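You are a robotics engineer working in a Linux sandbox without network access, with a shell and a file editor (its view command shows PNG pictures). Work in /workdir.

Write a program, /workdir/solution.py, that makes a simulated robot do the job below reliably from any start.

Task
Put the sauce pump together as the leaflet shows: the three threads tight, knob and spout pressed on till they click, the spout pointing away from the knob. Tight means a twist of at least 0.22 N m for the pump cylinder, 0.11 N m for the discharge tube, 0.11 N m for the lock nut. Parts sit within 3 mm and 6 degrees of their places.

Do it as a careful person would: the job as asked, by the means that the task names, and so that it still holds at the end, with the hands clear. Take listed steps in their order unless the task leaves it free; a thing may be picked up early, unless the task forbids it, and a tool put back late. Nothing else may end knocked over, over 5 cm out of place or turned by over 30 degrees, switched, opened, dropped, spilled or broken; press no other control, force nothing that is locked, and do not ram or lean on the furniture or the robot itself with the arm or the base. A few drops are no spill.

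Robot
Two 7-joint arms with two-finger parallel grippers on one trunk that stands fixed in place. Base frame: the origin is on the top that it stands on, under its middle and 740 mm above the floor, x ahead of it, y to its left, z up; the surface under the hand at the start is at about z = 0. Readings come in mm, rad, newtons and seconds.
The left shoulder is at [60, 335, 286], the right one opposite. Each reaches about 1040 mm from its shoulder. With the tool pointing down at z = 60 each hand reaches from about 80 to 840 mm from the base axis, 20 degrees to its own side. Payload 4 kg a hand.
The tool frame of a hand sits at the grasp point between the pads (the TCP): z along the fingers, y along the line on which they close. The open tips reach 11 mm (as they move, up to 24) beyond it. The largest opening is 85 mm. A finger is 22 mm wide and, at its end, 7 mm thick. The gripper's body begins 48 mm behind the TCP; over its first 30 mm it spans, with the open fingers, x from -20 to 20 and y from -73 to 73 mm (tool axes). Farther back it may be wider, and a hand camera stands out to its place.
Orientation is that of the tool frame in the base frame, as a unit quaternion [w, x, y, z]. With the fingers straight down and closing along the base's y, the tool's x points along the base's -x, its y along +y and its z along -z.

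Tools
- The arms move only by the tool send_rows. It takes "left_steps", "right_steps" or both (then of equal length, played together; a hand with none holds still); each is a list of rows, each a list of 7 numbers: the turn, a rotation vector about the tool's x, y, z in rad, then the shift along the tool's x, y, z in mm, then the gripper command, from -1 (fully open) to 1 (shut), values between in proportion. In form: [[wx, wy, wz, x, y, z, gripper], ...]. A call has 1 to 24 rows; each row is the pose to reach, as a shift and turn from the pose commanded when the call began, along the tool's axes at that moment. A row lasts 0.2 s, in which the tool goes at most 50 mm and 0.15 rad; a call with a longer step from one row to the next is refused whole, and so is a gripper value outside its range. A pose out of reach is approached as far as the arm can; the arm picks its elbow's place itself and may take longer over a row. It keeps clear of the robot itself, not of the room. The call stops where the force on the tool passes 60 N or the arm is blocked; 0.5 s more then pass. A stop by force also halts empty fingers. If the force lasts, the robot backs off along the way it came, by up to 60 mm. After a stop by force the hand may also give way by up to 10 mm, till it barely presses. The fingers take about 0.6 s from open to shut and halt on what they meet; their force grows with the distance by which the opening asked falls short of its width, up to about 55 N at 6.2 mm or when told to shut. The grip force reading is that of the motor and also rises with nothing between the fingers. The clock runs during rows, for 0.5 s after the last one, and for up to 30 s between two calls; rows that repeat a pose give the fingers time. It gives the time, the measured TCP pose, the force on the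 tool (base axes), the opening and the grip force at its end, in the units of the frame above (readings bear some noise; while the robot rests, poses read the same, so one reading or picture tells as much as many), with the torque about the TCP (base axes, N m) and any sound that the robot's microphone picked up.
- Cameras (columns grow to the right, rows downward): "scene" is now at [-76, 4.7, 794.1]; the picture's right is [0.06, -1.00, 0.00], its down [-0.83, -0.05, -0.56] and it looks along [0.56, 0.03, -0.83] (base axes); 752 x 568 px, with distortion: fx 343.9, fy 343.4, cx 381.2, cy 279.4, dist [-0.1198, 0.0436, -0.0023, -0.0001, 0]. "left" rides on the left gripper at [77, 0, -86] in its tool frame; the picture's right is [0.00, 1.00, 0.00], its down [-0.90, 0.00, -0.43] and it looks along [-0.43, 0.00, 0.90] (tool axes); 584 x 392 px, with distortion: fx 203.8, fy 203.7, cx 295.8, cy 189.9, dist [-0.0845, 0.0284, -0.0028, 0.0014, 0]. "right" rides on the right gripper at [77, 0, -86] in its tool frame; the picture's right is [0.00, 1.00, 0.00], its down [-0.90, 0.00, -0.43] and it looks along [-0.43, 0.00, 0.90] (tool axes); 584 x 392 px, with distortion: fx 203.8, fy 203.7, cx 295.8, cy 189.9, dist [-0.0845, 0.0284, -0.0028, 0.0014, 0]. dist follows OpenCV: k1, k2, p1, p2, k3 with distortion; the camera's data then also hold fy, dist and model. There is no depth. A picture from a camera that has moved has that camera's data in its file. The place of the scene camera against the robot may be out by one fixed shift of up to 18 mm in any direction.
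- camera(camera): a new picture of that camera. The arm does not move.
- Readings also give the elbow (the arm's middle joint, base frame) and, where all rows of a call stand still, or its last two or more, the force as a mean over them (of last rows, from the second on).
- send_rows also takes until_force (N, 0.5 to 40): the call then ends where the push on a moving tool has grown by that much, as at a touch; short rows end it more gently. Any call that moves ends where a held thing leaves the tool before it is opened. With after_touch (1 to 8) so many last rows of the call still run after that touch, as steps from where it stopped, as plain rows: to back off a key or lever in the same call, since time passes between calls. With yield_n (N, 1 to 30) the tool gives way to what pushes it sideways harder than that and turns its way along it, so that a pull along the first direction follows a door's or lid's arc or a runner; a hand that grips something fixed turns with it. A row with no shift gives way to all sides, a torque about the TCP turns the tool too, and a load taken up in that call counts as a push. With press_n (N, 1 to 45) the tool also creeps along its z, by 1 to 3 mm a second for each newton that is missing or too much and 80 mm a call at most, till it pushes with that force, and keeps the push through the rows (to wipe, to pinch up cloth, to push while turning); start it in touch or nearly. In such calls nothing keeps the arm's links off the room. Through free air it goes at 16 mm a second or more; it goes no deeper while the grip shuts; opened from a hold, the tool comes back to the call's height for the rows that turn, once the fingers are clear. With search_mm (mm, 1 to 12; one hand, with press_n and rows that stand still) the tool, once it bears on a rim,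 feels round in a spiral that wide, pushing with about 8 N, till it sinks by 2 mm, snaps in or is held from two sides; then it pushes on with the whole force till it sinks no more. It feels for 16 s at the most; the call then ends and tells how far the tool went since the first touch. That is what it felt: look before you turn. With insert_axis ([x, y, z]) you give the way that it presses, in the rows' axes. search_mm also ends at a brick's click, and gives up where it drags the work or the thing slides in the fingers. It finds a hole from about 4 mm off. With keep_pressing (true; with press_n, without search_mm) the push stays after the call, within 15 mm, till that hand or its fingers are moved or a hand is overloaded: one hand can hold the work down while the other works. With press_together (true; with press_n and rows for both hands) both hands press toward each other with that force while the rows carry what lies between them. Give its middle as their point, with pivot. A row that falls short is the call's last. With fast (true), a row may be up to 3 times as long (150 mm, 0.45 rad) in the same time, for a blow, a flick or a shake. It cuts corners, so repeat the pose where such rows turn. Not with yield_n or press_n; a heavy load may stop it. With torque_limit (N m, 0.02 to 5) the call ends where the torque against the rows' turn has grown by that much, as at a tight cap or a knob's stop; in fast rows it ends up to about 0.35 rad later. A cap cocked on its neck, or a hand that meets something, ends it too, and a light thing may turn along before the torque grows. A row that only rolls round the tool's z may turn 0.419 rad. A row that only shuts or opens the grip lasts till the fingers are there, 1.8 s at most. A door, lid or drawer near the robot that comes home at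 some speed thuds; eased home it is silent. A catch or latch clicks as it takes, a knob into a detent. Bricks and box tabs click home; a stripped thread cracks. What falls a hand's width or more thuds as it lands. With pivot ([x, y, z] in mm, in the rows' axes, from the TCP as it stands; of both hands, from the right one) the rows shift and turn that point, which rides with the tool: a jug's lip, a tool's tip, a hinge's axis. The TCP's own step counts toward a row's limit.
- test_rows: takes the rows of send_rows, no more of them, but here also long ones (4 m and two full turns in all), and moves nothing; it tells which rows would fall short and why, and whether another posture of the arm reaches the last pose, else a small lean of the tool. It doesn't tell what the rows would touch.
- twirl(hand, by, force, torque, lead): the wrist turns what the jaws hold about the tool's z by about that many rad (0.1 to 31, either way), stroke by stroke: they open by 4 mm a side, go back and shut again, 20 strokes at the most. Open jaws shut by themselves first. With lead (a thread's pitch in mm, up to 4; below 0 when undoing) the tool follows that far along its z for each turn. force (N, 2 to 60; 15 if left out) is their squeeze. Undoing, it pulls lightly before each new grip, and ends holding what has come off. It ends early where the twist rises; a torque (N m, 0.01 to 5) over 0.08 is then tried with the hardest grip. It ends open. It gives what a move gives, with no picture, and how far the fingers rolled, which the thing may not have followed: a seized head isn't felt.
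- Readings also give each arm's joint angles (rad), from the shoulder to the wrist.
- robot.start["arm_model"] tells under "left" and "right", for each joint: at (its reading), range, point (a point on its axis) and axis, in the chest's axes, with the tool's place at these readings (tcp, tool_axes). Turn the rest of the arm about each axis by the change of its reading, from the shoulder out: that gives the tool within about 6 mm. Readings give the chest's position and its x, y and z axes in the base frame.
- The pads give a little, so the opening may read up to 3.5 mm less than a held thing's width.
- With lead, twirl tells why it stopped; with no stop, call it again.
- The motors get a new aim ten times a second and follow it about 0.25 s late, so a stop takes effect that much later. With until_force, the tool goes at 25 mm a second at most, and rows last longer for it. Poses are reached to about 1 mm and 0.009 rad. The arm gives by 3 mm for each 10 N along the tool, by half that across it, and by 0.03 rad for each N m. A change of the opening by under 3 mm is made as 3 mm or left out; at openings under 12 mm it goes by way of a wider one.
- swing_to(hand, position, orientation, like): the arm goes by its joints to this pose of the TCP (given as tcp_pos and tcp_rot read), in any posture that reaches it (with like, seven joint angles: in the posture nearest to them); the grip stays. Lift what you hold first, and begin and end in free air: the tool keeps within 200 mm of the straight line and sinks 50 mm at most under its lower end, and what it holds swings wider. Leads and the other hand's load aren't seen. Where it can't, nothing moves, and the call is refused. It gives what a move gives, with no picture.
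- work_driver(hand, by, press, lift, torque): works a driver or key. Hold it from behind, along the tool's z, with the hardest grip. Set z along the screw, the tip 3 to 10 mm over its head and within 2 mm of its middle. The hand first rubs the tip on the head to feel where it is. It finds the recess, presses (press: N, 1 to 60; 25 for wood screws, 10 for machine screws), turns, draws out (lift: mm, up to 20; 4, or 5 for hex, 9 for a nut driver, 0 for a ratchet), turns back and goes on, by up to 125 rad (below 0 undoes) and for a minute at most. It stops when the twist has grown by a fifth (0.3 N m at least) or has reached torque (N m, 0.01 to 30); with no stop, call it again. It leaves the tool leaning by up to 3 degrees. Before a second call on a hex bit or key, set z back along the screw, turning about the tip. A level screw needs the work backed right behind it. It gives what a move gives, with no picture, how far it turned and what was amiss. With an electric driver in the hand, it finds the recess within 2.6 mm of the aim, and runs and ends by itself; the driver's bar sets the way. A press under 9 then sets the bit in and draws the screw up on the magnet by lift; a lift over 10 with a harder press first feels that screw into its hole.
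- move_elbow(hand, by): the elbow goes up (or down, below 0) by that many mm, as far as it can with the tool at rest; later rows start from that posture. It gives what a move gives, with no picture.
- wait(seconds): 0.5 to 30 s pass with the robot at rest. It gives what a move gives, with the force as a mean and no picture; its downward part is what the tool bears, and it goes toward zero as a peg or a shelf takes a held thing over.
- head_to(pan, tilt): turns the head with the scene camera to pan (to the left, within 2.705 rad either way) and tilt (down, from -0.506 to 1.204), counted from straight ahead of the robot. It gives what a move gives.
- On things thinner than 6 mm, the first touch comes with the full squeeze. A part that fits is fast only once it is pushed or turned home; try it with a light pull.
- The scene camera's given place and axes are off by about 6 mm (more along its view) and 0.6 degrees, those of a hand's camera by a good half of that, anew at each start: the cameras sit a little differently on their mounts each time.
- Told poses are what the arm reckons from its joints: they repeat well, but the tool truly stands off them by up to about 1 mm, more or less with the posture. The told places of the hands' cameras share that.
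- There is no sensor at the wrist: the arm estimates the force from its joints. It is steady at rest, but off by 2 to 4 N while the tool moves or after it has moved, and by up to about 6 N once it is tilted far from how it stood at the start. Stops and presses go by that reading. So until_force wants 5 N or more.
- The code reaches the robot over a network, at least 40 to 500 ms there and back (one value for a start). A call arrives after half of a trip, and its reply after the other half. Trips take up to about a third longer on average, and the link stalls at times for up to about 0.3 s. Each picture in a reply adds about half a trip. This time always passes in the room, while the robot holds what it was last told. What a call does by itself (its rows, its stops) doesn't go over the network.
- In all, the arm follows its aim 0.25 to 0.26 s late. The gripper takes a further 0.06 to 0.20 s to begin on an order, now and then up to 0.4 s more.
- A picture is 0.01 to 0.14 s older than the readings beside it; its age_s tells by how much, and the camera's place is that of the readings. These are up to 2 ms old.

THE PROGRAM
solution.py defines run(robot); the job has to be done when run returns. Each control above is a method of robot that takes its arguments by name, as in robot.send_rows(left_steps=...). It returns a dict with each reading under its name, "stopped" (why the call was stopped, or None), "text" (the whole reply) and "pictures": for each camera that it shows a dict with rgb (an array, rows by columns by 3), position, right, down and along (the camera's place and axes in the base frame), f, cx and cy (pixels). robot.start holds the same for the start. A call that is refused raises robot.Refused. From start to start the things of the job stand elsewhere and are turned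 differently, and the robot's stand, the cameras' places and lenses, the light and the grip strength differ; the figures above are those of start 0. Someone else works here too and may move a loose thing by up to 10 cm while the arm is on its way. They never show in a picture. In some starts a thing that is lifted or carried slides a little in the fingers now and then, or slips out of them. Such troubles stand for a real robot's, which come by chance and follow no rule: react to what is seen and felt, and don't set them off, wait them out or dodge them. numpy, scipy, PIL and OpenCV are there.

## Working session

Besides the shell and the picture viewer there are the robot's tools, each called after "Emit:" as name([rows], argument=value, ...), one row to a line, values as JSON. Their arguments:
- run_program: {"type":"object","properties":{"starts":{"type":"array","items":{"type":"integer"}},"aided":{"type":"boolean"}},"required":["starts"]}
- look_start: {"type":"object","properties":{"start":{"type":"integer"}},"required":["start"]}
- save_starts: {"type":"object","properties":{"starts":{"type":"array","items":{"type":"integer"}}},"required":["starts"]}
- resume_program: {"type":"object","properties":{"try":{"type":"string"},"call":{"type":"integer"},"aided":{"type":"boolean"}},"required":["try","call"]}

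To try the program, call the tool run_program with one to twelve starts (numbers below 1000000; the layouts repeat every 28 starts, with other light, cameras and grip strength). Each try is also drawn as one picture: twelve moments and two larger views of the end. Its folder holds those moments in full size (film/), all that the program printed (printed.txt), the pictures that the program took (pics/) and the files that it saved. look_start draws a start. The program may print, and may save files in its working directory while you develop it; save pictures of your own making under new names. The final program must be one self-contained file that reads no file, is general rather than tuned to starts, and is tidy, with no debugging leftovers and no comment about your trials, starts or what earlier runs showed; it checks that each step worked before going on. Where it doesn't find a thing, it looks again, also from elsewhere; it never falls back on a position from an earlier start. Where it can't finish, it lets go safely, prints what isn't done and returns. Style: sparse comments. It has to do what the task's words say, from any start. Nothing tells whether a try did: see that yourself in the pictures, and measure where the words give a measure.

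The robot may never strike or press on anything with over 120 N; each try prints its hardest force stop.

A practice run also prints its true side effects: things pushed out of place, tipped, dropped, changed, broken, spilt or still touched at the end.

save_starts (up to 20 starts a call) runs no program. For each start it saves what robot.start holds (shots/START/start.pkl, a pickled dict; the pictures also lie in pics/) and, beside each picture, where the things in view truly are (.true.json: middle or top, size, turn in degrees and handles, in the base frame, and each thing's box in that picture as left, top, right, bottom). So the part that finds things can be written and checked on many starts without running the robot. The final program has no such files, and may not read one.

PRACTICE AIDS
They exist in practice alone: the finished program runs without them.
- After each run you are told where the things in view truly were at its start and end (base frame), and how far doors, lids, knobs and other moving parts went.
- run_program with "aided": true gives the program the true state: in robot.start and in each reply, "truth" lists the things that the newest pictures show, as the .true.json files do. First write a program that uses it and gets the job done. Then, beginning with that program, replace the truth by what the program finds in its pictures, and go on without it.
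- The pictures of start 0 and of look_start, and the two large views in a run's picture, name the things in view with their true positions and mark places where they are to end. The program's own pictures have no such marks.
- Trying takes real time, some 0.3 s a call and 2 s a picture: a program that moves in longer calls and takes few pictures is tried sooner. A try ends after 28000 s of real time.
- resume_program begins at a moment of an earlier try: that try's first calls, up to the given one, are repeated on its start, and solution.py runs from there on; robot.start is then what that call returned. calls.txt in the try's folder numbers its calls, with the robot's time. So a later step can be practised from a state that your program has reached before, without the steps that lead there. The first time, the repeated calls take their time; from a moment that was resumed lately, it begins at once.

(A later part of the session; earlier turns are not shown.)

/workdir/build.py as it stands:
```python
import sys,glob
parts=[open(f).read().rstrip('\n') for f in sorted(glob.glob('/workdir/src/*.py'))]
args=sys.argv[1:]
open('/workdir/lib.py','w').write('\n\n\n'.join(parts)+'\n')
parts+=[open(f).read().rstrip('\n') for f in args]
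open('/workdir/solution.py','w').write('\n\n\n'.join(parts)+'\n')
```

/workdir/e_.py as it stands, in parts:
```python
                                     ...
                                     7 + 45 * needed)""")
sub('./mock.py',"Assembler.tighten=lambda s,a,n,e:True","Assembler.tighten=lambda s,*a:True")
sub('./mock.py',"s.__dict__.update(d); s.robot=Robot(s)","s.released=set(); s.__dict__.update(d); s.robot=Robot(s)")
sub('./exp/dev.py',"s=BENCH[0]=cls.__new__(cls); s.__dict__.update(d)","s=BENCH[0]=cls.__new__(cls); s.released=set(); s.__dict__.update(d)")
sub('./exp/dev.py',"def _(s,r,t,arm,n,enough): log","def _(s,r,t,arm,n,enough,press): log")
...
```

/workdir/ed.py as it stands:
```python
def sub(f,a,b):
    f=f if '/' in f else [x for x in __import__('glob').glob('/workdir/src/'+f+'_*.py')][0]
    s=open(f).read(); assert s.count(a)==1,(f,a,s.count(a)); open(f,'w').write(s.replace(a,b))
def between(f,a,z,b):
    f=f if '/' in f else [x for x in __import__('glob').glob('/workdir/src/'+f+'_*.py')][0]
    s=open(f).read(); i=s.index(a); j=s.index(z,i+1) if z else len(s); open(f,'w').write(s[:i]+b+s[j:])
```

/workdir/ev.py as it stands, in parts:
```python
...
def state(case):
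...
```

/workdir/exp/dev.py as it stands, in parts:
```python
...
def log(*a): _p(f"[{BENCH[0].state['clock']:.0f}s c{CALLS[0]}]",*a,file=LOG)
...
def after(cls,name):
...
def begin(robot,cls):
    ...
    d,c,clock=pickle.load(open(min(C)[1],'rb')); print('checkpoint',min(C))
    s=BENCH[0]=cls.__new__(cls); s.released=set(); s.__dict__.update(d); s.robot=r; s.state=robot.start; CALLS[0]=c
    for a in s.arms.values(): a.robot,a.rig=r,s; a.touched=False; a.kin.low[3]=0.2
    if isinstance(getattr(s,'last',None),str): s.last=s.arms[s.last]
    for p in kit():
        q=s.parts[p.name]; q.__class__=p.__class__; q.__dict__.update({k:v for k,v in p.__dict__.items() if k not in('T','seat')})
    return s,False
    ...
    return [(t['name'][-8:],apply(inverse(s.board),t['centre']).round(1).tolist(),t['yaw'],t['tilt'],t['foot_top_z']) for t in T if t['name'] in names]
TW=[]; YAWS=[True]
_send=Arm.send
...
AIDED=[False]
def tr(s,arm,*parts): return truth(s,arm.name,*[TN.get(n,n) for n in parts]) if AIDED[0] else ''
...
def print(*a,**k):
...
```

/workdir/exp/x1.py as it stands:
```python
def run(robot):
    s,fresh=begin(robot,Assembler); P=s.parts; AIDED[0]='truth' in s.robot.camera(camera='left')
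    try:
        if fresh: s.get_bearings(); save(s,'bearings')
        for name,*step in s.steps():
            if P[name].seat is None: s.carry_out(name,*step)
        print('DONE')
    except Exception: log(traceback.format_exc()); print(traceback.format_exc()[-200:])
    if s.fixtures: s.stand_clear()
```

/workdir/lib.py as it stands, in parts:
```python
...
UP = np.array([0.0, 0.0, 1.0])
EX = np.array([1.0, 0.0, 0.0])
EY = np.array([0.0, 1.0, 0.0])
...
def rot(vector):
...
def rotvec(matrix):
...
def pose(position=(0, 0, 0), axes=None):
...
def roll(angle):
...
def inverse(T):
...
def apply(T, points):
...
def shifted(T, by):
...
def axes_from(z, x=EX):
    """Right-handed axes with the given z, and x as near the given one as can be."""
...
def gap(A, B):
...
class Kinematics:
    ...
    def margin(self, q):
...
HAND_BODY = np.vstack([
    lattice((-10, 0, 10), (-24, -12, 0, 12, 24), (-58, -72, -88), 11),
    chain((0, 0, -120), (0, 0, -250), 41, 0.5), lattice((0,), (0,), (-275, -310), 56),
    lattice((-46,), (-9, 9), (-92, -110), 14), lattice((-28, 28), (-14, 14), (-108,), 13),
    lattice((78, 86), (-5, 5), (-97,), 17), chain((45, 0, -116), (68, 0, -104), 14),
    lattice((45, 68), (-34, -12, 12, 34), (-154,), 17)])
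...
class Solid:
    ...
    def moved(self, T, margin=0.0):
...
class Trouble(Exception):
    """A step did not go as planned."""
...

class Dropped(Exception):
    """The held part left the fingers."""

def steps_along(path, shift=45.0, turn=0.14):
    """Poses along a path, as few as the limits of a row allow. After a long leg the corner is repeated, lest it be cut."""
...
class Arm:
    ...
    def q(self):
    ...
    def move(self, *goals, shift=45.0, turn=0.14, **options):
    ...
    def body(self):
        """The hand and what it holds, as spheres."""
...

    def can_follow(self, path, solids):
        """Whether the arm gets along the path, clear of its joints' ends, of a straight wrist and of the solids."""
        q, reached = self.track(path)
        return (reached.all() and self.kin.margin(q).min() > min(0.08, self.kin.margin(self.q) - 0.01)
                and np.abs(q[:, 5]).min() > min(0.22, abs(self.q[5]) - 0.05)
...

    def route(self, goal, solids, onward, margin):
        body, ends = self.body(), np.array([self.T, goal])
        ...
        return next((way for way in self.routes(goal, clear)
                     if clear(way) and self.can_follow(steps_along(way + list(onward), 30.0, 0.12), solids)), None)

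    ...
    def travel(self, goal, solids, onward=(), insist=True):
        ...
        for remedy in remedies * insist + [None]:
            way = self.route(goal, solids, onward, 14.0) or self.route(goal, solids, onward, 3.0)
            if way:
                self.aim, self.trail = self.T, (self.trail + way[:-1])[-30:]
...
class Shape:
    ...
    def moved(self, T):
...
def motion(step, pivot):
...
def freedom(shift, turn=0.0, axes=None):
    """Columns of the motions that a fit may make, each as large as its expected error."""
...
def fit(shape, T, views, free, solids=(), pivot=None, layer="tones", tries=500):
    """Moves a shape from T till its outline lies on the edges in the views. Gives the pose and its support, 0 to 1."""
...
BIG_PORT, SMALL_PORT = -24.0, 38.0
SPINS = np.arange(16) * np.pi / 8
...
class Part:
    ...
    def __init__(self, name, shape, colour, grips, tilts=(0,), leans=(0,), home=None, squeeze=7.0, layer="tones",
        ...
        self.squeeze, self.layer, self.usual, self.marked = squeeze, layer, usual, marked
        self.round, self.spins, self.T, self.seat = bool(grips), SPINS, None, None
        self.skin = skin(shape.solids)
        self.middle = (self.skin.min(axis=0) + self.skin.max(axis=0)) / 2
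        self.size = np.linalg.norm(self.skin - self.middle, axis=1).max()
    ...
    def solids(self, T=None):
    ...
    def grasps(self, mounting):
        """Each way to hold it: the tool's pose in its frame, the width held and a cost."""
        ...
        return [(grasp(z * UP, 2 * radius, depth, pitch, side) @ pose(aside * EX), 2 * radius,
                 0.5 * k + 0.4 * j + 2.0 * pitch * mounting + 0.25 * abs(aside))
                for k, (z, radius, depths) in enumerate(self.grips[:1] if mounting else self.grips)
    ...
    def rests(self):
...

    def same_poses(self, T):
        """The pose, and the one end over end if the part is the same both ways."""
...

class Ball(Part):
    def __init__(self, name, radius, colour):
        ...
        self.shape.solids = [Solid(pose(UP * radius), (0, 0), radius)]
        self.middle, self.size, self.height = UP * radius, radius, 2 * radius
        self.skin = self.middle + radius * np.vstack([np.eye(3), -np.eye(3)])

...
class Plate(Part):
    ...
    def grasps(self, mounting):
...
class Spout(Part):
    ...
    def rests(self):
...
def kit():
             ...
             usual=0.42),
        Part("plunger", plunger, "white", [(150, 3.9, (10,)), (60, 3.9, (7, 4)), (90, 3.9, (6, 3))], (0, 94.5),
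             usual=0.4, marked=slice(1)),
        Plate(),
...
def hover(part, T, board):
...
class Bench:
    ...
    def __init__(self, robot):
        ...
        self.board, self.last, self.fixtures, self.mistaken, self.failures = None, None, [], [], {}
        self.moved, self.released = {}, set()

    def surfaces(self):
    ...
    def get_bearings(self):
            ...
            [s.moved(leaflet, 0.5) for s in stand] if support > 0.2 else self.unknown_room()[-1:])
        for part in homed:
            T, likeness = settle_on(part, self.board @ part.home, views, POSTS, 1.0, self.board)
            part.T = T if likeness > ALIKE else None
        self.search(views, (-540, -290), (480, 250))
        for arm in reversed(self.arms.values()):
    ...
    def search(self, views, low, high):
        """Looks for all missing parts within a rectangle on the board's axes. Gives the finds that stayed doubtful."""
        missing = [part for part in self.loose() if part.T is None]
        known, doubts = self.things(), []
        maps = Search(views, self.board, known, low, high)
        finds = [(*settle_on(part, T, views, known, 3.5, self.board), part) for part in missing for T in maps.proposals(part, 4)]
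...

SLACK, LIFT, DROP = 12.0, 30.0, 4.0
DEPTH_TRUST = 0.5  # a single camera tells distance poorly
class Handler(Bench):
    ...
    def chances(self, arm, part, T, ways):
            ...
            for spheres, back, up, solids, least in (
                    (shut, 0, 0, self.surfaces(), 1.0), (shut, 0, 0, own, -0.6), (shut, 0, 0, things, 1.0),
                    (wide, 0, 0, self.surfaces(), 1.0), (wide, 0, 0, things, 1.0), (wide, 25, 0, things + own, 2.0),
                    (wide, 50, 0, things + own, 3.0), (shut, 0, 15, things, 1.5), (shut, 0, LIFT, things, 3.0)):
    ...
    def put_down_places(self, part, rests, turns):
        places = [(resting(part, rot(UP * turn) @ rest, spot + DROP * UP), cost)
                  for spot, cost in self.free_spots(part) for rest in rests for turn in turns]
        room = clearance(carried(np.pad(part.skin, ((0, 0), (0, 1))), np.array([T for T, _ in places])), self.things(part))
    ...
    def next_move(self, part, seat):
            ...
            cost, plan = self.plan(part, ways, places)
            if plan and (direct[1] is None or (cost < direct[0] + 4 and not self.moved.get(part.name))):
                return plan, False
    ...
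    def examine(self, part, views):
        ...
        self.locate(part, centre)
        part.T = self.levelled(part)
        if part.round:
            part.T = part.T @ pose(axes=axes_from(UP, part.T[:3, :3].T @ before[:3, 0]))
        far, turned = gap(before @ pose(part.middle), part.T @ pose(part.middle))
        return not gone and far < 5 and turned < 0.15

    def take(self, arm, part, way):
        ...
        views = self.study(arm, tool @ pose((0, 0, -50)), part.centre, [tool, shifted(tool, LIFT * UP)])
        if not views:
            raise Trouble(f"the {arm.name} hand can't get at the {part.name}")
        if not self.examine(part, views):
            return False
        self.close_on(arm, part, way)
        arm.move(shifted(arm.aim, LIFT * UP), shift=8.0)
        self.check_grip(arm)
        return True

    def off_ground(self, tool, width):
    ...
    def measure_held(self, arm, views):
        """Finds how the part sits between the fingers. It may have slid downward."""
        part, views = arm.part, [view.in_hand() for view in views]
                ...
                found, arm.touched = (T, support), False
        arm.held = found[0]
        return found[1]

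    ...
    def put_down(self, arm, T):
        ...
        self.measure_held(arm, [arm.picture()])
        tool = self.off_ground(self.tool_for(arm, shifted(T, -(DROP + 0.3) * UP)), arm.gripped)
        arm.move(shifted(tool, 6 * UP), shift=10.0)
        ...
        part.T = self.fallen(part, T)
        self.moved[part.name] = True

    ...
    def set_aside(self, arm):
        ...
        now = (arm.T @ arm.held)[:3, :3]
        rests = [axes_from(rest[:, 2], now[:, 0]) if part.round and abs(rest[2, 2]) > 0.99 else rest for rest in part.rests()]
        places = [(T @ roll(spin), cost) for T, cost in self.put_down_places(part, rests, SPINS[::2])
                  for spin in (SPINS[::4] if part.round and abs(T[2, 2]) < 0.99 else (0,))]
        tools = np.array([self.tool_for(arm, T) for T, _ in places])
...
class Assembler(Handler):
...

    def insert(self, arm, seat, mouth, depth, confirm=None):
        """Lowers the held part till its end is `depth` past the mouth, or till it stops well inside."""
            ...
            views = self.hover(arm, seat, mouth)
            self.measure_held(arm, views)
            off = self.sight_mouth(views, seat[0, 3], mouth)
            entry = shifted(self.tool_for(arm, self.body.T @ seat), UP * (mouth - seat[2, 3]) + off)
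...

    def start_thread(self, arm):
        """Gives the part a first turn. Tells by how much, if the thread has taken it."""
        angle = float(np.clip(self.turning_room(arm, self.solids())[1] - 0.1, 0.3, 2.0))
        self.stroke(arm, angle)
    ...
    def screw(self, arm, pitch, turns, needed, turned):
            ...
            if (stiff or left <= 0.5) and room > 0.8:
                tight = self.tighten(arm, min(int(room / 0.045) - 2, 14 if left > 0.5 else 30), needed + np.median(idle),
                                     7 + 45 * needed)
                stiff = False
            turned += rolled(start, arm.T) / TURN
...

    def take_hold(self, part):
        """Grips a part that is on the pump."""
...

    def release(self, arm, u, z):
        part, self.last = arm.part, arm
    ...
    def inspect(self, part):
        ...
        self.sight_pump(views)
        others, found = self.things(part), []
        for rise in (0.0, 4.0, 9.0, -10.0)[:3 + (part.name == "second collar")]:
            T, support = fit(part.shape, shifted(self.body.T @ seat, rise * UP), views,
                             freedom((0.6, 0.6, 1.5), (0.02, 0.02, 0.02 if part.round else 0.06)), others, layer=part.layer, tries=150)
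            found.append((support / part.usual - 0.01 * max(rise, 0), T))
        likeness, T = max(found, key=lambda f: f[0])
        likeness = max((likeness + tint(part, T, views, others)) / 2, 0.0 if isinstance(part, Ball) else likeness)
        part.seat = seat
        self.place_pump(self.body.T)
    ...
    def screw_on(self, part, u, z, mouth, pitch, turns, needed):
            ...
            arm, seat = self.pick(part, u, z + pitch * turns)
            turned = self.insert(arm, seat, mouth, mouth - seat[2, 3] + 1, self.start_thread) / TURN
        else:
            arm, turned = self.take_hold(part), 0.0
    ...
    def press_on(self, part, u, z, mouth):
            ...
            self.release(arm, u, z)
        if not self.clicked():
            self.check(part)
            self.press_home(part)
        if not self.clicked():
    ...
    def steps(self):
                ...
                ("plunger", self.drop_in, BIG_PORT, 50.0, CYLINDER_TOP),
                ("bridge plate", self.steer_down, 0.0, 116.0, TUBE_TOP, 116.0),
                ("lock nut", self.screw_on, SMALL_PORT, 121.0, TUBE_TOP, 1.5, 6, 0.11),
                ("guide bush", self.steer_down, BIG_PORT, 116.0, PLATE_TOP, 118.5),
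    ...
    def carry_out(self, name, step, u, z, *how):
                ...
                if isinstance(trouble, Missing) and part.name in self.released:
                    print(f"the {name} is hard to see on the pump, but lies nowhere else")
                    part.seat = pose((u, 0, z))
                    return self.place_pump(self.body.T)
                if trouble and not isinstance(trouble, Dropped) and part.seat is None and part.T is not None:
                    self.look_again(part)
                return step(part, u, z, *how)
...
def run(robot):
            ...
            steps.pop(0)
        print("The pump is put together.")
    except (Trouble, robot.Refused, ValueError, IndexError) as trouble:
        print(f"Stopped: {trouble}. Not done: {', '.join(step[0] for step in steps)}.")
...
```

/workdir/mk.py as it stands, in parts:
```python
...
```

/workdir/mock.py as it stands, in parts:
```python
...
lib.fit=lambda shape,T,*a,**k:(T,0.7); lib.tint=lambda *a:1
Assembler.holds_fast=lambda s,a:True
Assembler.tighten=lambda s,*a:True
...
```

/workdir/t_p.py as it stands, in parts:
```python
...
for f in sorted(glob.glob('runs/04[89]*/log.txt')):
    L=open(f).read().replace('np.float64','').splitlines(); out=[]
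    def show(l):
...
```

```bash
cd /workdir && export OMP_NUM_THREADS=1 OPENBLAS_NUM_THREADS=1; cat > e50.py <<'E'
from ed import *
# arm
sub('d','''class Dropped(Exception):''','''class Reversed(Trouble):
    """The held part is upside down, which its looks did not tell."""


class Dropped(Exception):''')
sub('d','''    def can_follow(self, path, solids):''','''    def can_follow(self, path, solids, slack):''')
sub('d','''self.kin.margin(q).min() > min(0.08, self.kin.margin(self.q) - 0.01)''','''self.kin.margin(q).min() > min(slack, self.kin.margin(self.q) - 0.06)''')
sub('d','''    def route(self, goal, solids, onward, margin):''','''    def route(self, goal, solids, onward, margin, slack=0.08):''')
sub('d','''30.0, 0.12), solids)), None)''','''30.0, 0.12), solids, slack)), None)''')
sub('d','''            way = self.route(goal, solids, onward, 14.0) or self.route(goal, solids, onward, 3.0)
''','''            way = next(filter(None, (self.route(goal, solids, onward, *room) for room in ((14.0, 0.18), (14.0,), (3.0,)))), None)
''')
# parts
sub('g','''        self.round, self.spins, self.T, self.seat = bool(grips), SPINS, None, None
''','''        self.round, self.spins, self.T, self.seat = bool(grips), SPINS, None, None
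        self.plain, self.sided = self.round and len(shape.solids) == 1 and not home, False
''')
sub('g','''0.5 * k + 0.4 * j + 2.0 * pitch * mounting + 0.25 * abs(aside))''','''0.5 * k + 0.4 * j + 2.5 * (depth < 1.5) + 2.0 * pitch * mounting + 0.25 * abs(aside))''')
between('g','''    def same_poses(self, T):''','''class Ball''','''    def end_over_end(self, T):
        return T @ pose(UP * self.height, rot(EX * np.pi))

    def same_poses(self, T):
        """The pose, and the opposite one if nothing is known to tell the ends apart."""
        return [T, self.end_over_end(T)] if self.plain and not self.sided and abs(T[2, 2]) < 0.9 else [T]


''')
sub('g','''        self.middle, self.size, self.height = UP * radius, radius, 2 * radius
''','''        self.middle, self.size, self.height, self.plain = UP * radius, radius, 2 * radius, False
''')
sub('g','''[(150, 3.9, (10,)), (60, 3.9, (7, 4)), (90, 3.9, (6, 3))], (0, 94.5),
             usual=0.4, marked=slice(1)),''','''[(150, 3.9, (10,)), (60, 3.9, (7, 4)), (90, 3.9, (6, 3)), (30, 3.9, (7, 4)),
                                           (7.2, 16.1, (6, 3))], (0, 94.5), usual=0.4, marked=slice(1)),''')
# bench
sub('i','''        self.moved, self.released = {}, set()
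''','''        self.moved, self.released, self.doubted, self.unsure = set(), set(), [], []
''')
sub('i','''        for part in homed:
            T, likeness = settle_on(part, self.board @ part.home, views, POSTS, 1.0, self.board)
            part.T = T if likeness > ALIKE else None
''','')
sub('i','''        missing = [part for part in self.loose() if part.T is None]
        known, doubts = self.things(), []
''','''        if not views:
            return []
        for part in self.loose():
            if part.T is None and part.home is not None:
                T, likeness = settle_on(part, self.board @ part.home, views, POSTS, 1.0, self.board)
                part.T = T if likeness > ALIKE else None
        missing = [part for part in self.loose() if part.T is None]
        known, doubts = self.things(), []
''')
# handling
sub('j','''SLACK, LIFT, DROP = 12.0, 30.0, 4.0''','''SLACK, LIFT = 12.0, 30.0''')
sub('j','''                    (shut, 0, 0, self.surfaces(), 1.0), (shut, 0, 0, own, -0.6), (shut, 0, 0, things, 1.0),
''','''                    (shut, 0, 0, self.surfaces(), 1.0), (HAND_BODY, 0, 0, self.surfaces(), 5.0),
                    (shut, 0, 0, own, -0.6), (shut, 0, 0, things, 1.0),
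''')
sub('j','''        places = [(resting(part, rot(UP * turn) @ rest, spot + DROP * UP), cost)
''','''        """Poses at free spots. Where the fingers need it, a part that can't topple may be let go 4 mm over the board."""
        places = [(resting(part, rot(UP * turn) @ rest, spot + 4 * UP * (part.height * abs(rest[2, 2]) < 40)), cost)
''')
sub('j','''not self.moved.get(part.name))''','''part.name not in self.moved)''')
sub('j','''        self.moved[part.name] = True''','''        self.moved.add(part.name)''')
sub('j','''shifted(T, -(DROP + 0.3) * UP)''','''shifted(T, -(hover(part, T, self.board) + 0.3) * UP)''')
sub('j','''        part.T = self.levelled(part)
        if part.round:
''','''        part.T = self.levelled(part)
        if part.plain and part.T[:3, 2] @ before[:3, 2] < -0.5:
            part.T = part.end_over_end(part.T)
        if part.round:
''')
sub('j','''It may have slid downward."""''','''It may have slid downward or swung round."""''')
sub('j','''        arm.held = found[0]
''','''        for swing in (0.25, -0.25, 0.5, -0.5) if found[1] < 0.7 * part.usual and turns.any() else ():
            start = motion(np.r_[0, 0, 0, swing * EY], apply(arm.held, pivot)) @ arm.held
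            free = np.hstack([freedom((1.0, 0.8, 2.0), axes=down), freedom(0, turns * (1, 3, 1))])
            T, support = fit(part.shape, start, views, free, pivot=pivot, layer=part.layer)
            if support > found[1] + 0.12:
                found = (T, support)
        arm.held = found[0]
''')
sub('j','''        rests = [axes_from(rest[:, 2], now[:, 0]) if part.round and abs(rest[2, 2]) > 0.99 else rest for rest in part.rests()]
''','''        rests = [axes_from(rest[:, 2], now[:, 0]) if part.round and abs(rest[2, 2]) > 0.99 else rest
                 for rest in part.rests() if not 0.09 < abs(rest[2, 2]) < 0.99 or not part.round]
''')
# steps
sub('k','''            self.measure_held(arm, views)
            off''','''            self.check_hold(arm, views)
            off''')
sub('k','''    def insert(self, arm''','''    def check_hold(self, arm, views):
        """Measures the held part; asks for a new grip if it has swung round or can't be made out."""
        part, before = arm.part, arm.held
        faint = self.measure_held(arm, views) < 0.36 * part.usual and self.doubted.count(part.name) < 2
        if faint or gap(before, arm.held)[1] > 0.15:
            self.doubted.append(part.name)
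            raise Trouble(f"the {part.name} does not sit in the fingers as it should")

    def insert(self, arm''')
sub('k','''    def start_thread(self, arm):
        """Gives the part a first turn. Tells by how much, if the thread has taken it."""
''','''    def start_thread(self, arm, height, mouth):
        """Gives the part a first turn. Tells by how much, if the thread, which begins at that height, has taken it."""
        if arm.part.plain and height - (arm.T @ arm.held)[2, 3] > 1.0:
            arm.move(shifted(arm.aim, -3 * UP), shift=1.2, until_force=5.5)
            if height - (arm.T @ arm.held)[2, 3] > 3.5:
                arm.move(shifted(arm.T, UP * (mouth - height + 20)), shift=6.0)
                raise Reversed(f"the {arm.part.name} slid over its thread")
''')
sub('k','''            turned = self.insert(arm, seat, mouth, mouth - seat[2, 3] + 1, self.start_thread) / TURN
''','''            start = seat[2, 3]
            turned = self.insert(arm, seat, mouth, mouth - start + 1, lambda _: self.start_thread(arm, start, mouth)) / TURN
''')
sub('k','''14 if left > 0.5 else 30), needed + np.median(idle),
                                     7 + 45 * needed)
''','''14 if left > 0.5 else 30),
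                                     max(needed, 0.2 * (left > 1)) + np.median(idle), 7 + 45 * needed)
''')
between('k','''    def take_hold(self, part):''','''    def release''','''    def take_hold(self, part, turn=0.0):
        """Grips a part that is on the pump, so that it can be turned by that much."""
        off = self.inspect(part)[1]
        part.T = shifted(part.T, UP * max(0.0, off[2, 3] - 1)) @ roll(0.0 if part.round else rotvec(off[:3, :3])[2])
        plan = self.plan(part, part.grasps(True), [(part.T @ roll(turn), 0.0)])[1]
        if not plan:
            raise Trouble(f"no hand can take the {part.name}")
        arm, way, part.T, _ = plan
        self.make_way(arm)
        self.close_on(arm, part, way)
        part.seat = None
        return arm

    def swivel(self, part, turn):
        """Turns the plate or the spout about the discharge tube."""
        seat, arm = part.seat, self.take_hold(part, turn)
        arm.move(motion(np.r_[0, 0, 0, turn * UP], apply(self.body.T, SMALL_PORT * EX)) @ arm.aim, turn=0.02)
        self.release(arm, seat[0, 3], seat[2, 3])

''')
between('k','''        others, found = self.things(part), []''','''        likeness, T = max(found''','''        others, found = self.things(part), []
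        free = freedom((0.6, 0.6, 1.5), 0.02) if part.round else freedom((1.2, 1.2, 1.5), (0.02, 0.02, 0.08))
        for rise in (0.0, 4.0, 9.0, -10.0)[:3 + (part.name == "second collar")]:
            for turn in SPINS if isinstance(part, Spout) else (0.0,):
                T, support = fit(part.shape, shifted(self.body.T @ seat @ roll(turn), rise * UP), views, free, others,
                                 UP * part.height / 2, part.layer, 150)
                found.append((support / part.usual - 0.01 * max(rise, 0) - 0.05 * (turn > 0), T))
''')
between('k','''        if not self.clicked():
            self.check(part)
''','''    def steps''','''        pressed = False
        for _ in range(10):
            askew = 0.0 if part.round and self.clicked() else 0.0
''')
between('k','''        pressed = False
''','''    def steps''','''        for presses in range(3):
            self.straighten(part)
            if self.clicked():
                return
            if presses < 2:
                self.press_home(part)
        self.unsure.append(f"no click was heard from the {part.name}")

    def straighten(self, part):
        """Checks a part on the pump and, if it is the spout, turns it to point away from the knob."""
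        for _ in range(9):
            askew = rotvec(self.check(part)[:3, :3])[2]
            if part.round or abs(askew) < 0.07:
                return
            self.swivel(part, -np.clip(askew, -0.5, 0.5))
        raise Trouble(f"the {part.name} would not point the right way")

    def true_plate(self, aside, within):
        """Brings the plate's big hole to that far beside the rod. Tells whether it had to be moved."""
        plate = self.parts["bridge plate"]
        for moves in range(3):
            there, off = self.inspect(plate)
            if there:
                plate.seat = plate.seat @ pose(off[:3, 3] * (1, 1, 0)) @ roll(rotvec(off[:3, :3])[2])
                self.place_pump(self.body.T)
            error = apply(plate.seat, BIG_PORT * EX)[1] - aside
            if not there or abs(error) < within or moves == 2:
                return moves > 0
            self.swivel(plate, error / (SMALL_PORT - BIG_PORT))

    def lay_plate(self, part, *how):
        """The lock nut will drag the plate round a little, so it is laid a little the other way."""
        self.steer_down(part, *how)
        self.true_plate(-1.2, 1.1)

    def lock_plate(self, part, *how):
        self.screw_on(part, *how)
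        if self.true_plate(0.0, 2.3):
            self.screw_on(part, *how)

''')
sub('k','''("bridge plate", self.steer_down,''','''("bridge plate", self.lay_plate,''')
sub('k','''("lock nut", self.screw_on,''','''("lock nut", self.lock_plate,''')
sub('k','''                    print(f"the {name} is hard to see on the pump, but lies nowhere else")
''','''                    self.unsure.append(f"the {name} is hard to see on the pump, though it lies nowhere else")
''')
sub('k','''                if trouble and not isinstance(trouble, Dropped) and part.seat is None and part.T is not None:
''','''                if isinstance(trouble, Reversed):
                    part.T, part.sided = part.end_over_end(part.T), True
                elif trouble and not isinstance(trouble, Dropped) and part.seat is None and part.T is not None:
''')
sub('k','''        print("The pump is put together.")
''','''        print(f"All steps are done, but {'; '.join(bench.unsure)}." if bench.unsure else "The pump is put together.")
''')
sub('./exp/dev.py','YAWS=[True]','YAWS=[False]')
sub('./exp/dev.py','''s.released=set(); s.__dict__.update(d);''','''s.released=set(); s.doubted=[]; s.unsure=[]; s.__dict__.update(d); s.moved=set(s.moved);''')
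sub('./exp/dev.py','''if k not in('T','seat')})''','''if k not in('T','seat') and not (k=='sided' and k in q.__dict__)})''')
sub('./mock.py','''s.released=set(); s.__dict__.update(d);''','''s.released=set(); s.doubted=[]; s.unsure=[]; s.__dict__.update(d); s.moved=set(s.moved);''')
sub('./off.py','''s.__dict__.update(d)
''','''s.doubted=[]; s.unsure=[]; s.__dict__.update(d); s.moved=set(s.moved)
''')
sub('./exp/x1.py','''print('DONE')''','''print('DONE',s.unsure)''')
E
python3 e50.py && python3 build.py exp/dev.py exp/x1.py && python3 t_26b.py 2>&1 | grep -c True; grep -n "held spout\|c1[0-9]*\] pump" runs/049_start17/log.txt | tail -8 | cut -c1-200; grep -n "checkpoint knob" runs/049_start17/log.txt; grep -n "inspect spout" runs/049_start*/log.txt | cut -c1-160;  grep -n "held seal" runs/049_start*/log.txt | cut -c1-100
```

```text
0
234:[1895s c1142] pump 0.6s sup 0.61 moved 0.4 [-4.4 -6.3] -6.4 [149, 150]
239:[1927s c1169] pump 2.0s sup 0.45 moved 0.2 [-4.5 -6.5] -6.4 [153, 154]
243:[1960s c1195] pump 2.0s sup 0.46 moved 0.2 [-4.6 -6.4] -6.4 [157, 158]
250:[2007s c1209] held spout 0.67 d [ 0.44 -0.45 -0.08] [-0.  -0.4  0.8] end [18.63 40.93  8.52] th 163
261:[2145s c1258] held spout 0.67 d [ 0.21 -0.17 -0.96] [ 1.8 -0.1  0.1] end [-9.9  -0.2  14.44] th 167
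265:[2196s c1281] pump 3.0s sup 0.44 moved 0.4 [-4.4 -6.7] -6.1 [169, 170]
266:[2196s c1281] held spout 0.19 d [ 0.07 -0.39 -0.07] [-0.1 -0.2 -0.1] end [ 5.41 -0.44 27.9 ] th 171
271:[2235s c1313] pump 2.1s sup 0.42 moved 0.3 [-4.2 -6.5] -5.8 [173, 174]
246:[1960s c1196] === checkpoint knob
runs/049_start13/log.txt:252:[1950s c1212] inspect spout like 0.98 d [1.1 0.4 1.1] rot [-0.1 -0.4 -0.2] [175, 176] True
runs/049_start14/log.txt:346:[2586s c1734] inspect spout like 0.95 d [0.8 0.  3.5] rot [-0.4 -0.3  1.3] [205, 206] True
runs/049_start15/log.txt:247:[1765s c1130] inspect spout like 0.99 d [0.6 0.4 3.7] rot [-0.1 -0.1 -1.9] [163, 164] True
runs/049_start16/log.txt:289:[2657s c1370] inspect spout like 0.99 d [ 0.6 -1.1  1.9] rot [-0.8 -0.   6.3] [190, 191] True
runs/049_start16/log.txt:294:[2714s c1399] inspect spout like 1.05 d [-1.   0.5  2.4] rot [ 0.1  0.4 -2.7] [194, 195] True
runs/049_start17/log.txt:272:[2235s c1313] inspect spout like 0.35 d [-0.2 -1.6 -0.3] rot [ 0.  -0.4  2.7] [175, 176] False
runs/049_start18/log.txt:256:[2124s c1177] inspect spout like 0.99 d [1.4 0.1 0.5] rot [-0.4 -0.2 -0.6] [177, 178] True
runs/049_start20/log.txt:242:[1858s c1092] inspect spout like 0.90 d [-0.  -0.4  1.8] rot [ 0.9  0.1 -3.5] [167, 168] True
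runs/049_start25/log.txt:239:[1642s c1036] inspect spout like 0.81 d [ 0.4 -0.6  4. ] rot [0.5 0.1 0.5] [163, 164] True
runs/049_start27/log.txt:234:[2025s c1207] inspect spout like 0.91 d [ 0.1 -0.2  2. ] rot [ 0.3 -0.4  0.7] [160, 161] True
runs/049_start8/log.txt:240:[2133s c1032] inspect spout like 0.95 d [ 0.4  0.3 -0. ] rot [ 0.4 -0.  -0.5] [162, 163] True
runs/049_start13/log.txt:31:[270s c125] held seal 0.53 d [-0.43 -0.05  0.02] [-0.1 -0.3 -0. ] end [-
runs/049_start14/log.txt:31:[289s c123] held seal 0.59 d [-0.04 -0.14  0.05] [-0.1  1.   0. ] end [-
runs/049_start15/log.txt:31:[278s c133] held seal 0.61 d [-0.92 -0.08  0.  ] [ 0.  -0.3  0. ] end [-
runs/049_start16/log.txt:39:[336s c151] held seal 0.12 d [0.84 0.52 0.01] [ 0.  -0.2 -0. ] end [ 0.3
runs/049_start17/log.txt:31:[271s c127] held seal 0.12 d [ 0.06  0.82 -0.04] [-0.  -1.7 -0. ] end [-
runs/049_start18/log.txt:35:[324s c143] held seal 0.54 d [-0.76  0.07  0.03] [-0.1  0.3  0. ] end [-
runs/049_start20/log.txt:31:[261s c121] held seal 0.09 d [-0.08  0.6  -0.02] [-0.1 -1.  -0. ] end [-
runs/049_start24/log.txt:37:[368s c165] held seal 0.62 d [-0.14  0.07  0.05] [-0.   0.7  0. ] end [-
runs/049_start25/log.txt:38:[314s c153] held seal 0.49 d [-0.13 -0.15  0.03] [0.1 0.7 0. ] end [-0.6
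runs/049_start26/log.txt:31:[263s c125] held seal 0.49 d [-0.06  0.01  0.02] [-0.1 -0.7  0. ] end [-
runs/049_start27/log.txt:31:[297s c125] held seal 0.54 d [-0.47  0.13  0.02] [ 0.  -0.3 -0. ] end [-
runs/049_start8/log.txt:38:[362s c146] held seal 0.49 d [-0.58  0.04  0.02] [0.  0.3 0. ] end [-0.55
```

```bash
cd /workdir && export OMP_NUM_THREADS=1 OPENBLAS_NUM_THREADS=1; cat > e51.py <<'E'
from ed import *
sub('k','''        arm.move(motion(np.r_[0, 0, 0, turn * UP], apply(self.body.T, SMALL_PORT * EX)) @ arm.aim, turn=0.02)
        self.release(arm, seat[0, 3], seat[2, 3])
''','''        try:
            arm.move(motion(np.r_[0, 0, 0, turn * UP], apply(self.body.T, SMALL_PORT * EX)) @ arm.aim, turn=0.02)
        finally:
            self.release(arm, seat[0, 3], seat[2, 3])
''')
sub('./mock.py','''Assembler.holds_fast=''','''Assembler.true_plate=lambda s,*a:False
Assembler.holds_fast=''')
E
python3 e51.py; python3 build.py exp/dev.py exp/x1.py; cat > t_17.py <<'E'
from off import *
import time
R='049_start17'; s=ck(R,1196); print(sorted(int(f.split('/')[-1][:-4]) for f in glob.glob(f'runs/{R}/vw/*.pkl'))[-14:])
a=s.arms['left']; V=[vw(s,R,c) for c in sorted(int(f.split('/')[-1][:-4]) for f in glob.glob(f'runs/{R}/vw/*.pkl')) if 1275<=c<=1281]
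a=V[-1].arm; p=s.parts['spout']; s.state=dict(s.state)
# held pose from the blinds of the view
a.part=p; a.held=inverse(V[-1].tool)@V[-1].blinds[12].T@inverse(p.shape.solids[0].T); T=V[-1].tool
s.state[a.name+'_tcp_pos']=T[:3,3]; s.state[a.name+'_tcp_rot']=np.roll(Rotation.from_matrix(T[:3,:3]).as_quat(),1); s.state[a.name+'_grip_width']=21.5
h=a.held; t=time.time(); print(s.measure_held(a,V),gap(h,a.held),np.degrees(rotvec(a.held[:3,:3]@h[:3,:3].T)),time.time()-t)
V=[vw(s,R,c) for c in sorted(int(f.split('/')[-1][:-4]) for f in glob.glob(f'runs/{R}/vw/*.pkl')) if 1300<=c<=1313]
a.part=None; p.seat=pose((SMALL_PORT,0,143.)); s.place_pump(s.body.T); s.last=a; s.make_way=lambda a:0; s.study=lambda *a,**k:V
t=time.time(); ok,off=s.inspect(p); print(ok,s.likeness,off[:3,3],np.degrees(rotvec(off[:3,:3])),time.time()-t)
E
python3 t_17.py; python3 mk.py 16 24 2>&1 | cut -c1-400
```

```text
[1342, 1344, 1346, 1348, 1350, 1356, 1358, 1360, 1366, 1368, 1370, 1372, 1374, 1376]
0.5676570227264239 (5.456142986807459, 0.4011506878625572) [ 0.18 22.98 -0.07] 0.1394972801208496
True 0.573569348256629 [-0.43 -1.36  0.17] [ -0.03  -0.59 -30.64] 3.2851688861846924
== 16: sim 1391s cpu 88s | ball l0>0p15 r0>Fp0 | cylinder l90>0p75 r0>Fp0 | tube r93>0p75 r0>Fp0 | nut l47>0p30 r0>Fp0 | bush r88>30p75 r0>Fp25 | spout r102>102p104!19s l102>Fp50
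multiprocessing.pool.RemoteTraceback: 
"""
Traceback (most recent call last):
  File "/workdir/mock.py", line 94, in go
    try: s.carry_out(name,*step)
         ~~~~~~~~~~~^^^^^^^^^^^^
  File "/workdir/lib.py", line 2199, in carry_out
    return step(part, u, z, *how)
  File "/workdir/lib.py", line 2059, in drop_in
    arm, seat = self.pick(part, u, low or z)
                ~~~~~~~~~^^^^^^^^^^^^^^^^^^^
  File "/workdir/lib.py", line 2003, in pick
    arm, seat = self.fetch(part, self.body.T @ pose((u, 0, z)))
                ~~~~~~~~~~^^^^^^^^^^^^^^^^^^^^^^^^^^^^^^^^^^^^^
  File "/workdir/lib.py", line 1718, in fetch
    self.locate(part)
    ~~~~~~~~~~~^^^^^^
  File "/workdir/lib.py", line 1443, in locate
    self.recheck(views)
    ~~~~~~~~~~~~^^^^^^^
  File "/workdir/lib.py", line 1458, in recheck
    clear = [v for v in views if norm(v.eye - part.centre) < 380 and v.sees(points, others, 25).mean() > 0.8]
                                      ^^^^^
AttributeError: 'types.SimpleNamespace' object has no attribute 'eye'
"""

The above exception was the direct cause of the following exception:

Traceback (most recent call last):
  File "/workdir/mk.py", line 3, in <module>
    for r in Pool(2).imap(mock.go,[int(a) for a in sys.argv[1:] if a[0]!='-']): print(r,flush=True)
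             ~~~~~~~~~~~~^^^^^^^^^^^^^^^^^^^^^^^^^^^^^^^^^^^^^^^^^^^^^^^^^^^^^
AttributeError: 'types.SimpleNamespace' object has no attribute 'eye'
```

```bash
cd /workdir && export OMP_NUM_THREADS=1 OPENBLAS_NUM_THREADS=1; cat >> exp/dev.py <<'E'
@after(Assembler,'swivel')
def _(s,r,t,part,turn): log('swivel',part.name,'%.1f'%np.degrees(turn),tr(s,s.last,'bridge plate','pump body','lock nut','discharge tube','spout'))
@after(Assembler,'true_plate')
def _(s,r,t,*a): log('true_plate',r,'hole',apply(s.parts['bridge plate'].seat,BIG_PORT*EX).round(1),tr(s,s.last,'bridge plate','pump body','lock nut','discharge tube','pump cylinder'))
E
cat > exp/x4.py <<'E'
def run(robot):
    s,fresh=begin(robot,Assembler); P=s.parts; AIDED[0]='truth' in s.robot.camera(camera='left')
    try:
        log(tr(s,s.last,'bridge plate','pump body','lock nut','discharge tube','pump cylinder'))
        S={n:st for n,*st in s.steps()}
        if s.true_plate(0.0,2.3): s.screw_on(P['lock nut'],*S['lock nut'][1:])
        s.true_plate(0.0,9)
        s.carry_out('guide bush',*S['guide bush'])
        print('DONE',s.unsure)
    except Exception: log(traceback.format_exc()); print(traceback.format_exc()[-200:])
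E
python3 build.py exp/dev.py exp/x4.py
```

```text
(no output)
```

Emit:
resume_program(try="049_start14", call=877, aided=true)

```text
start 14: the program ran to its end; ended at 1534 s after 155 calls; force stops 0; side effects: none; picture: runs/051_start14/film.png
truly, at the start (base frame, mm): large valve ball middle [658.0, 30.0, 20.0], turned 15.0 degrees; small valve ball middle [648.0, -88.0, 19.0], turned -36.0 degrees; cylinder seal middle [686.0, -63.0, 23.0], turned 135.0 degrees; plunger middle [599.0, -34.0, 96.0], turned -137.0 degrees; bridge plate middle [470.0, 195.0, 24.0], turned 135.0 degrees; guide bush middle [794.0, -88.0, 20.0], turned -81.0 degrees; gauging collar middle [787.0, -143.0, 22.0], turned 135.0 degrees; gauging collar middle [741.0, -189.0, 22.0], turned 135.0 degrees; return spring middle [855.0, -76.0, 8.0], turned 139.0 degrees; spring washer middle [552.0, 71.0, 24.0], turned 135.0 degrees; pump cylinder middle [612.0, 102.0, 32.0], turned -99.0 degrees; discharge tube middle [311.0, 131.0, 25.0], turned 132.0 degrees; lock nut middle [539.0, -209.0, 14.0], turned -32.0 degrees; pump knob middle [392.0, 127.0, 28.0], turned -130.0 degrees; pump spout middle [458.0, -102.0, 20.0], turned 19.0 degrees; sauce pump leaflet middle [295.0, -194.0, 133.0], turned 132.0 degrees
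truly, at the end (base frame, mm): cylinder seal middle [545.0, -63.0, 28.0], turned 146.0 degrees; plunger middle [544.0, -63.0, 134.0], turned -163.0 degrees; bridge plate middle [527.0, -45.0, 119.0], turned 131.0 degrees; guide bush middle [543.0, -64.0, 124.0], turned -106.0 degrees; gauging collar middle [788.0, -143.0, 22.0], turned 135.0 degrees; gauging collar middle [742.0, -189.0, 22.0], turned 135.0 degrees; return spring middle [855.0, -76.0, 8.0], turned 139.0 degrees; spring washer middle [553.0, 71.0, 24.0], turned 135.0 degrees; pump cylinder middle [544.0, -63.0, 73.0], turned -94.0 degrees; discharge tube middle [503.0, -17.0, 94.0], turned -58.0 degrees; lock nut middle [503.0, -17.0, 127.0], turned -174.0 degrees; pump knob middle [458.0, 127.0, 29.0], turned -136.0 degrees; pump spout middle [453.0, -103.0, 19.0], turned 24.0 degrees; pump body middle [528.0, -45.0, 25.0], turned 132.0 degrees; pump drying board middle [553.0, -13.0, 13.0], turned 135.0 degrees; sauce pump leaflet middle [295.0, -194.0, 133.0], turned 132.0 degrees
checkpoint (2.724264068711723, '/workdir/runs/049_start14/ck_877.pkl')
guide bush: the guide bush would not go down to its seat
DONE []
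```

```bash
cd /workdir; cut -c1-520 runs/051_start14/log.txt | grep -v "  > " | sed 's/np.float64//g'
```

```text
[1308s c879] [('ge plate', [-3.7, -2.9, 119.5], 128.0, 0, [116.0, 121.0]), ('cylinder', [-28.4, -5.0, 73.5], -94.0, 0, [31.0, 116.0]), ('rge tube', [33.8, -7.9, 94.5], -60.0, 0, [26.0, 161.0]), ('lock nut', [33.8, -7.9, 127.5], -174.0, 0, [121.0, 133.0]), ('ump body', [-4.4, -6.4, 25.5], 132.0, 0, [12.0, 38.0])]
[1316s c883] pump 1.6s sup 0.26 moved 1.0 [-4.8 -6. ] -2.7 [0, 1]
[1316s c883] inspect bridge plate like 1.14 d [ 0.3  2.9 -0.5] rot [ 0.7 -0.7 -4.3] [2, 3] True
[1324s c887] pump 1.4s sup 0.31 moved 0.9 [-5.6 -6.3] -2.8 [4, 5]
[1324s c887] inspect bridge plate like 1.16 d [ 0.6 -0.1  0.4] rot [-0.7 -0.2  0. ] [6, 7] True
[1337s c896] swivel bridge plate 4.3 [('ge plate', [-3.7, -5.7, 119.5], 132.0, 0, [116.0, 121.0]), ('rge tube', [33.8, -7.9, 94.5], -57.0, 0, [26.0, 161.0]), ('lock nut', [33.8, -7.9, 127.5], -170.0, 0, [121.0, 133.0]), ('mp spout', [7.1, 88.3, 20.5], 23.0, 95, [-5.0, 45.0]), ('ump body', [-4.4, -6.4, 25.5], 132.0, 0, [12.0, 38.0])]
[1345s c900] pump 1.5s sup 0.24 moved 0.1 [-5.7 -6.3] -3.0 [8, 9]
[1345s c900] inspect bridge plate like 1.07 d [ 0.5  0.5 -0. ] rot [-0.5 -0.3  0.2] [10, 11] True
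[1345s c901] true_plate True hole [-23.2   0.4 116. ] [('ge plate', [-3.7, -5.7, 119.5], 132.0, 0, [116.0, 121.0]), ('cylinder', [-28.4, -5.0, 73.5], -94.0, 0, [31.0, 116.0]), ('rge tube', [33.8, -7.9, 94.5], -57.0, 0, [26.0, 161.0]), ('lock nut', [33.8, -7.9, 127.5], -170.0, 0, [121.0, 133.0]), ('ump body', [-4.4, -6.4, 25.5], 132.0, 0, [12.0, 38.0])]
[1354s c905] pump 0.3s sup 0.52 moved 0.7 [-6.3 -6.7] -2.5 [12, 13]
[1354s c905] inspect lock nut like 0.98 d [ 1.  -0.1 -0.1] rot [ 0.5 -0.   0. ] [14, 15] True
[1364s c911]    stroke 5 z 145.4 F [-2. -0.  2.] M -0.02 w 26.7 STOP
[1380s c929]    tighten True need 0.28 15 3 -13 10 20 37 51 43 43 [('ge plate', [-2.9, -3.6, 119.5], 128.0, 0, [116.0, 121.0]), ('lock nut', [33.8, -7.9, 127.5], -177.0, 0, [121.0, 133.0]), ('ump body', [-4.4, -6.4, 25.5], 132.0, 0, [12.0, 38.0])]
[1394s c937] pump 1.4s sup 0.39 moved 1.1 [-5.3 -6.1] -3.8 [16, 17]
[1394s c937] inspect lock nut like 0.90 d [ 0.3 -0.4 -0.4] rot [ 0.2 -0.1 -0. ] [18, 19] True
[1401s c941] pump 1.7s sup 0.27 moved 0.1 [-5.3 -6.1] -3.1 [20, 21]
[1401s c941] inspect bridge plate like 1.11 d [-0.3  2.3 -0.7] rot [ 0.3 -0.8 -4.2] [22, 23] True
[1401s c942] true_plate False hole [-23.4   4.5 116. ] [('ge plate', [-2.9, -3.6, 119.5], 128.0, 0, [116.0, 121.0]), ('cylinder', [-28.4, -5.0, 73.5], -94.0, 0, [31.0, 116.0]), ('rge tube', [33.8, -7.9, 94.5], -60.0, 0, [26.0, 161.0]), ('lock nut', [33.8, -7.9, 127.5], -177.0, 0, [121.0, 133.0]), ('ump body', [-4.4, -6.4, 25.5], 132.0, 0, [12.0, 38.0])]
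[1401s c942] plan guide bush 2.0s right final w 28 pitch 25 tool tilt 25 -> 25 from [-224.5 -164.    20.4] t 0.4
[1415s c948] examine guide bush 0.5s True [-224.2 -164.5   19.5] t 0.0 like 1.27 th [24, 25]
[1424s c954] taken guide bush width 28.0/28.0 now 28.0 grip 18.6
[1433s c958] pump 0.3s sup 0.63 moved 0.1 [-5.2 -6.2] -2.9 [26, 27]
[1433s c958] held guide bush 0.55 d [-0.07 -0.42 -0.01] [ 0.  -0.7  0. ] end [-4.49 -0.34 31.21] th 28
[1433s c958] mouth off (tool) [ 0.86 -0.12  0.39] [29]
[1449s c968]    probe guide bush sunk 90.7/88.5 end [-25.1  -0.1 127.8] F [1. 0. 2.] ERR 0.0 0.0 tilt 0 z [127.0, 142.0] tgtilt 1
[1453s c973]    probe guide bush sunk 3.6/2.5 end [-22.6   4.7 117.4] F [1. 1. 1.] ERR 0.0 0.0 tilt 0 z [117.0, 132.0] tgtilt 4
[1464s c979] pump 0.5s sup 0.48 moved 0.1 [-5.1 -6.3] -3.1 [30, 31]
[1464s c979] inspect guide bush like 0.81 d [0.1 1.8 2.8] rot [-0.3 -0.2 -0. ] [32, 33] True
[1464s c979] PRINT guide bush: the guide bush would not go down to its seat
[1472s c983] pump 1.7s sup 0.44 moved 0.3 [-4.7 -6.3] -3.0 [34, 35]
[1472s c983] inspect guide bush like 0.80 d [-0.1  1.8  3.2] rot [-0.2 -0.1 -0. ] [36, 37] True
[1491s c996]    probe guide bush sunk -1.9/2.5 end [-24.5   3.2 123. ] F [ 2. -0. -0.] ERR 0.0 0.0 tilt 1 z [121.0, 136.0] tgtilt 2
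[1498s c1004]    probe guide bush sunk -1.8/2.5 end [-23.3   3.2 122.9] F [ 1. -0.  1.] ERR 0.0 0.0 tilt 1 z [121.0, 136.0] tgtilt 2
[1506s c1012]    probe guide bush sunk -1.8/2.5 end [-24.9   3.6 122.8] F [2. 0. 1.] ERR 0.0 0.0 tilt 2 z [121.0, 136.0] tgtilt 2
[1511s c1017]    probe guide bush sunk -1.8/2.5 end [-24.2   4.2 122.8] F [ 2. -0.  1.] ERR 0.0 0.0 tilt 2 z [121.0, 137.0] tgtilt 3
[1518s c1025]    probe guide bush sunk 2.9/2.5 end [-24.4   1.6 118.1] F [-1.  1.  2.] ERR 0.0 0.0 tilt 1 z [116.0, 132.0] tgtilt 1
[1531s c1031] pump 2.0s sup 0.41 moved 1.2 [-5.7 -5.6] -4.0 [38, 39]
[1531s c1031] inspect guide bush like 0.98 d [-0.2  0.1 -0.2] rot [ 0.5 -0.5  0. ] [40, 41] True
[1531s c1032] [('plunger', [-28.4, -5.0, 134.5], -163.0, 0, [50.0, 218.0]), ('ge plate', [-3.7, -5.7, 119.5], 131.0, 0, [116.0, 121.0]), ('ide bush', [-28.4, -3.6, 124.5], -106.0, 0, [116.0, 131.0]), ('ump body', [-4.4, -6.4, 25.5], 132.0, 0, [12.0, 38.0])]
[1531s c1032] === checkpoint guide bush
[1531s c1032] PRINT DONE []
```

```bash
cd /workdir && export OMP_NUM_THREADS=1 OPENBLAS_NUM_THREADS=1; cat > e52.py <<'E'
from ed import *
between('k','''    def true_plate(self''','''    def steps''','''    def true_plate(self, aside, within):
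        """Measures the plate, and turns it till its big hole lies that far beside the rod."""
        plate = self.parts["bridge plate"]
        for tries_left in (2, 1, 0):
            there, off = self.inspect(plate)
            if not there:
                return
            plate.seat = plate.seat @ pose(off[:3, 3] * (1, 1, 0)) @ roll(rotvec(off[:3, :3])[2])
            self.place_pump(self.body.T)
            error = apply(plate.seat, BIG_PORT * EX)[1] - aside
            if abs(error) < within or not tries_left:
                return
            self.swivel(plate, error / (SMALL_PORT - BIG_PORT))

    def lay_plate(self, part, *how):
        """The lock nut will take plate and tube round a little, so the plate is laid a little the other way."""
        self.steer_down(part, *how)
        self.true_plate(-1.1, 1.1)

    def lock_plate(self, part, *how):
        self.screw_on(part, *how)
        self.true_plate(0.2, 1.9)

''')
sub('./exp/dev.py',"log('true_plate',r,'hole'","log('true_plate hole'")
E
grep -q "tries_left" src/k_steps.py || python3 e52.py; python3 build.py exp/dev.py exp/x1.py; cat lg.sh
```

```text
#!/bin/bash
cat runs/*$1/log.txt | sed -E 's/\.0([],) ])/\1/g; s/ +/ /g; s/np.float64//g' | cut -c1-${2:-230}
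```

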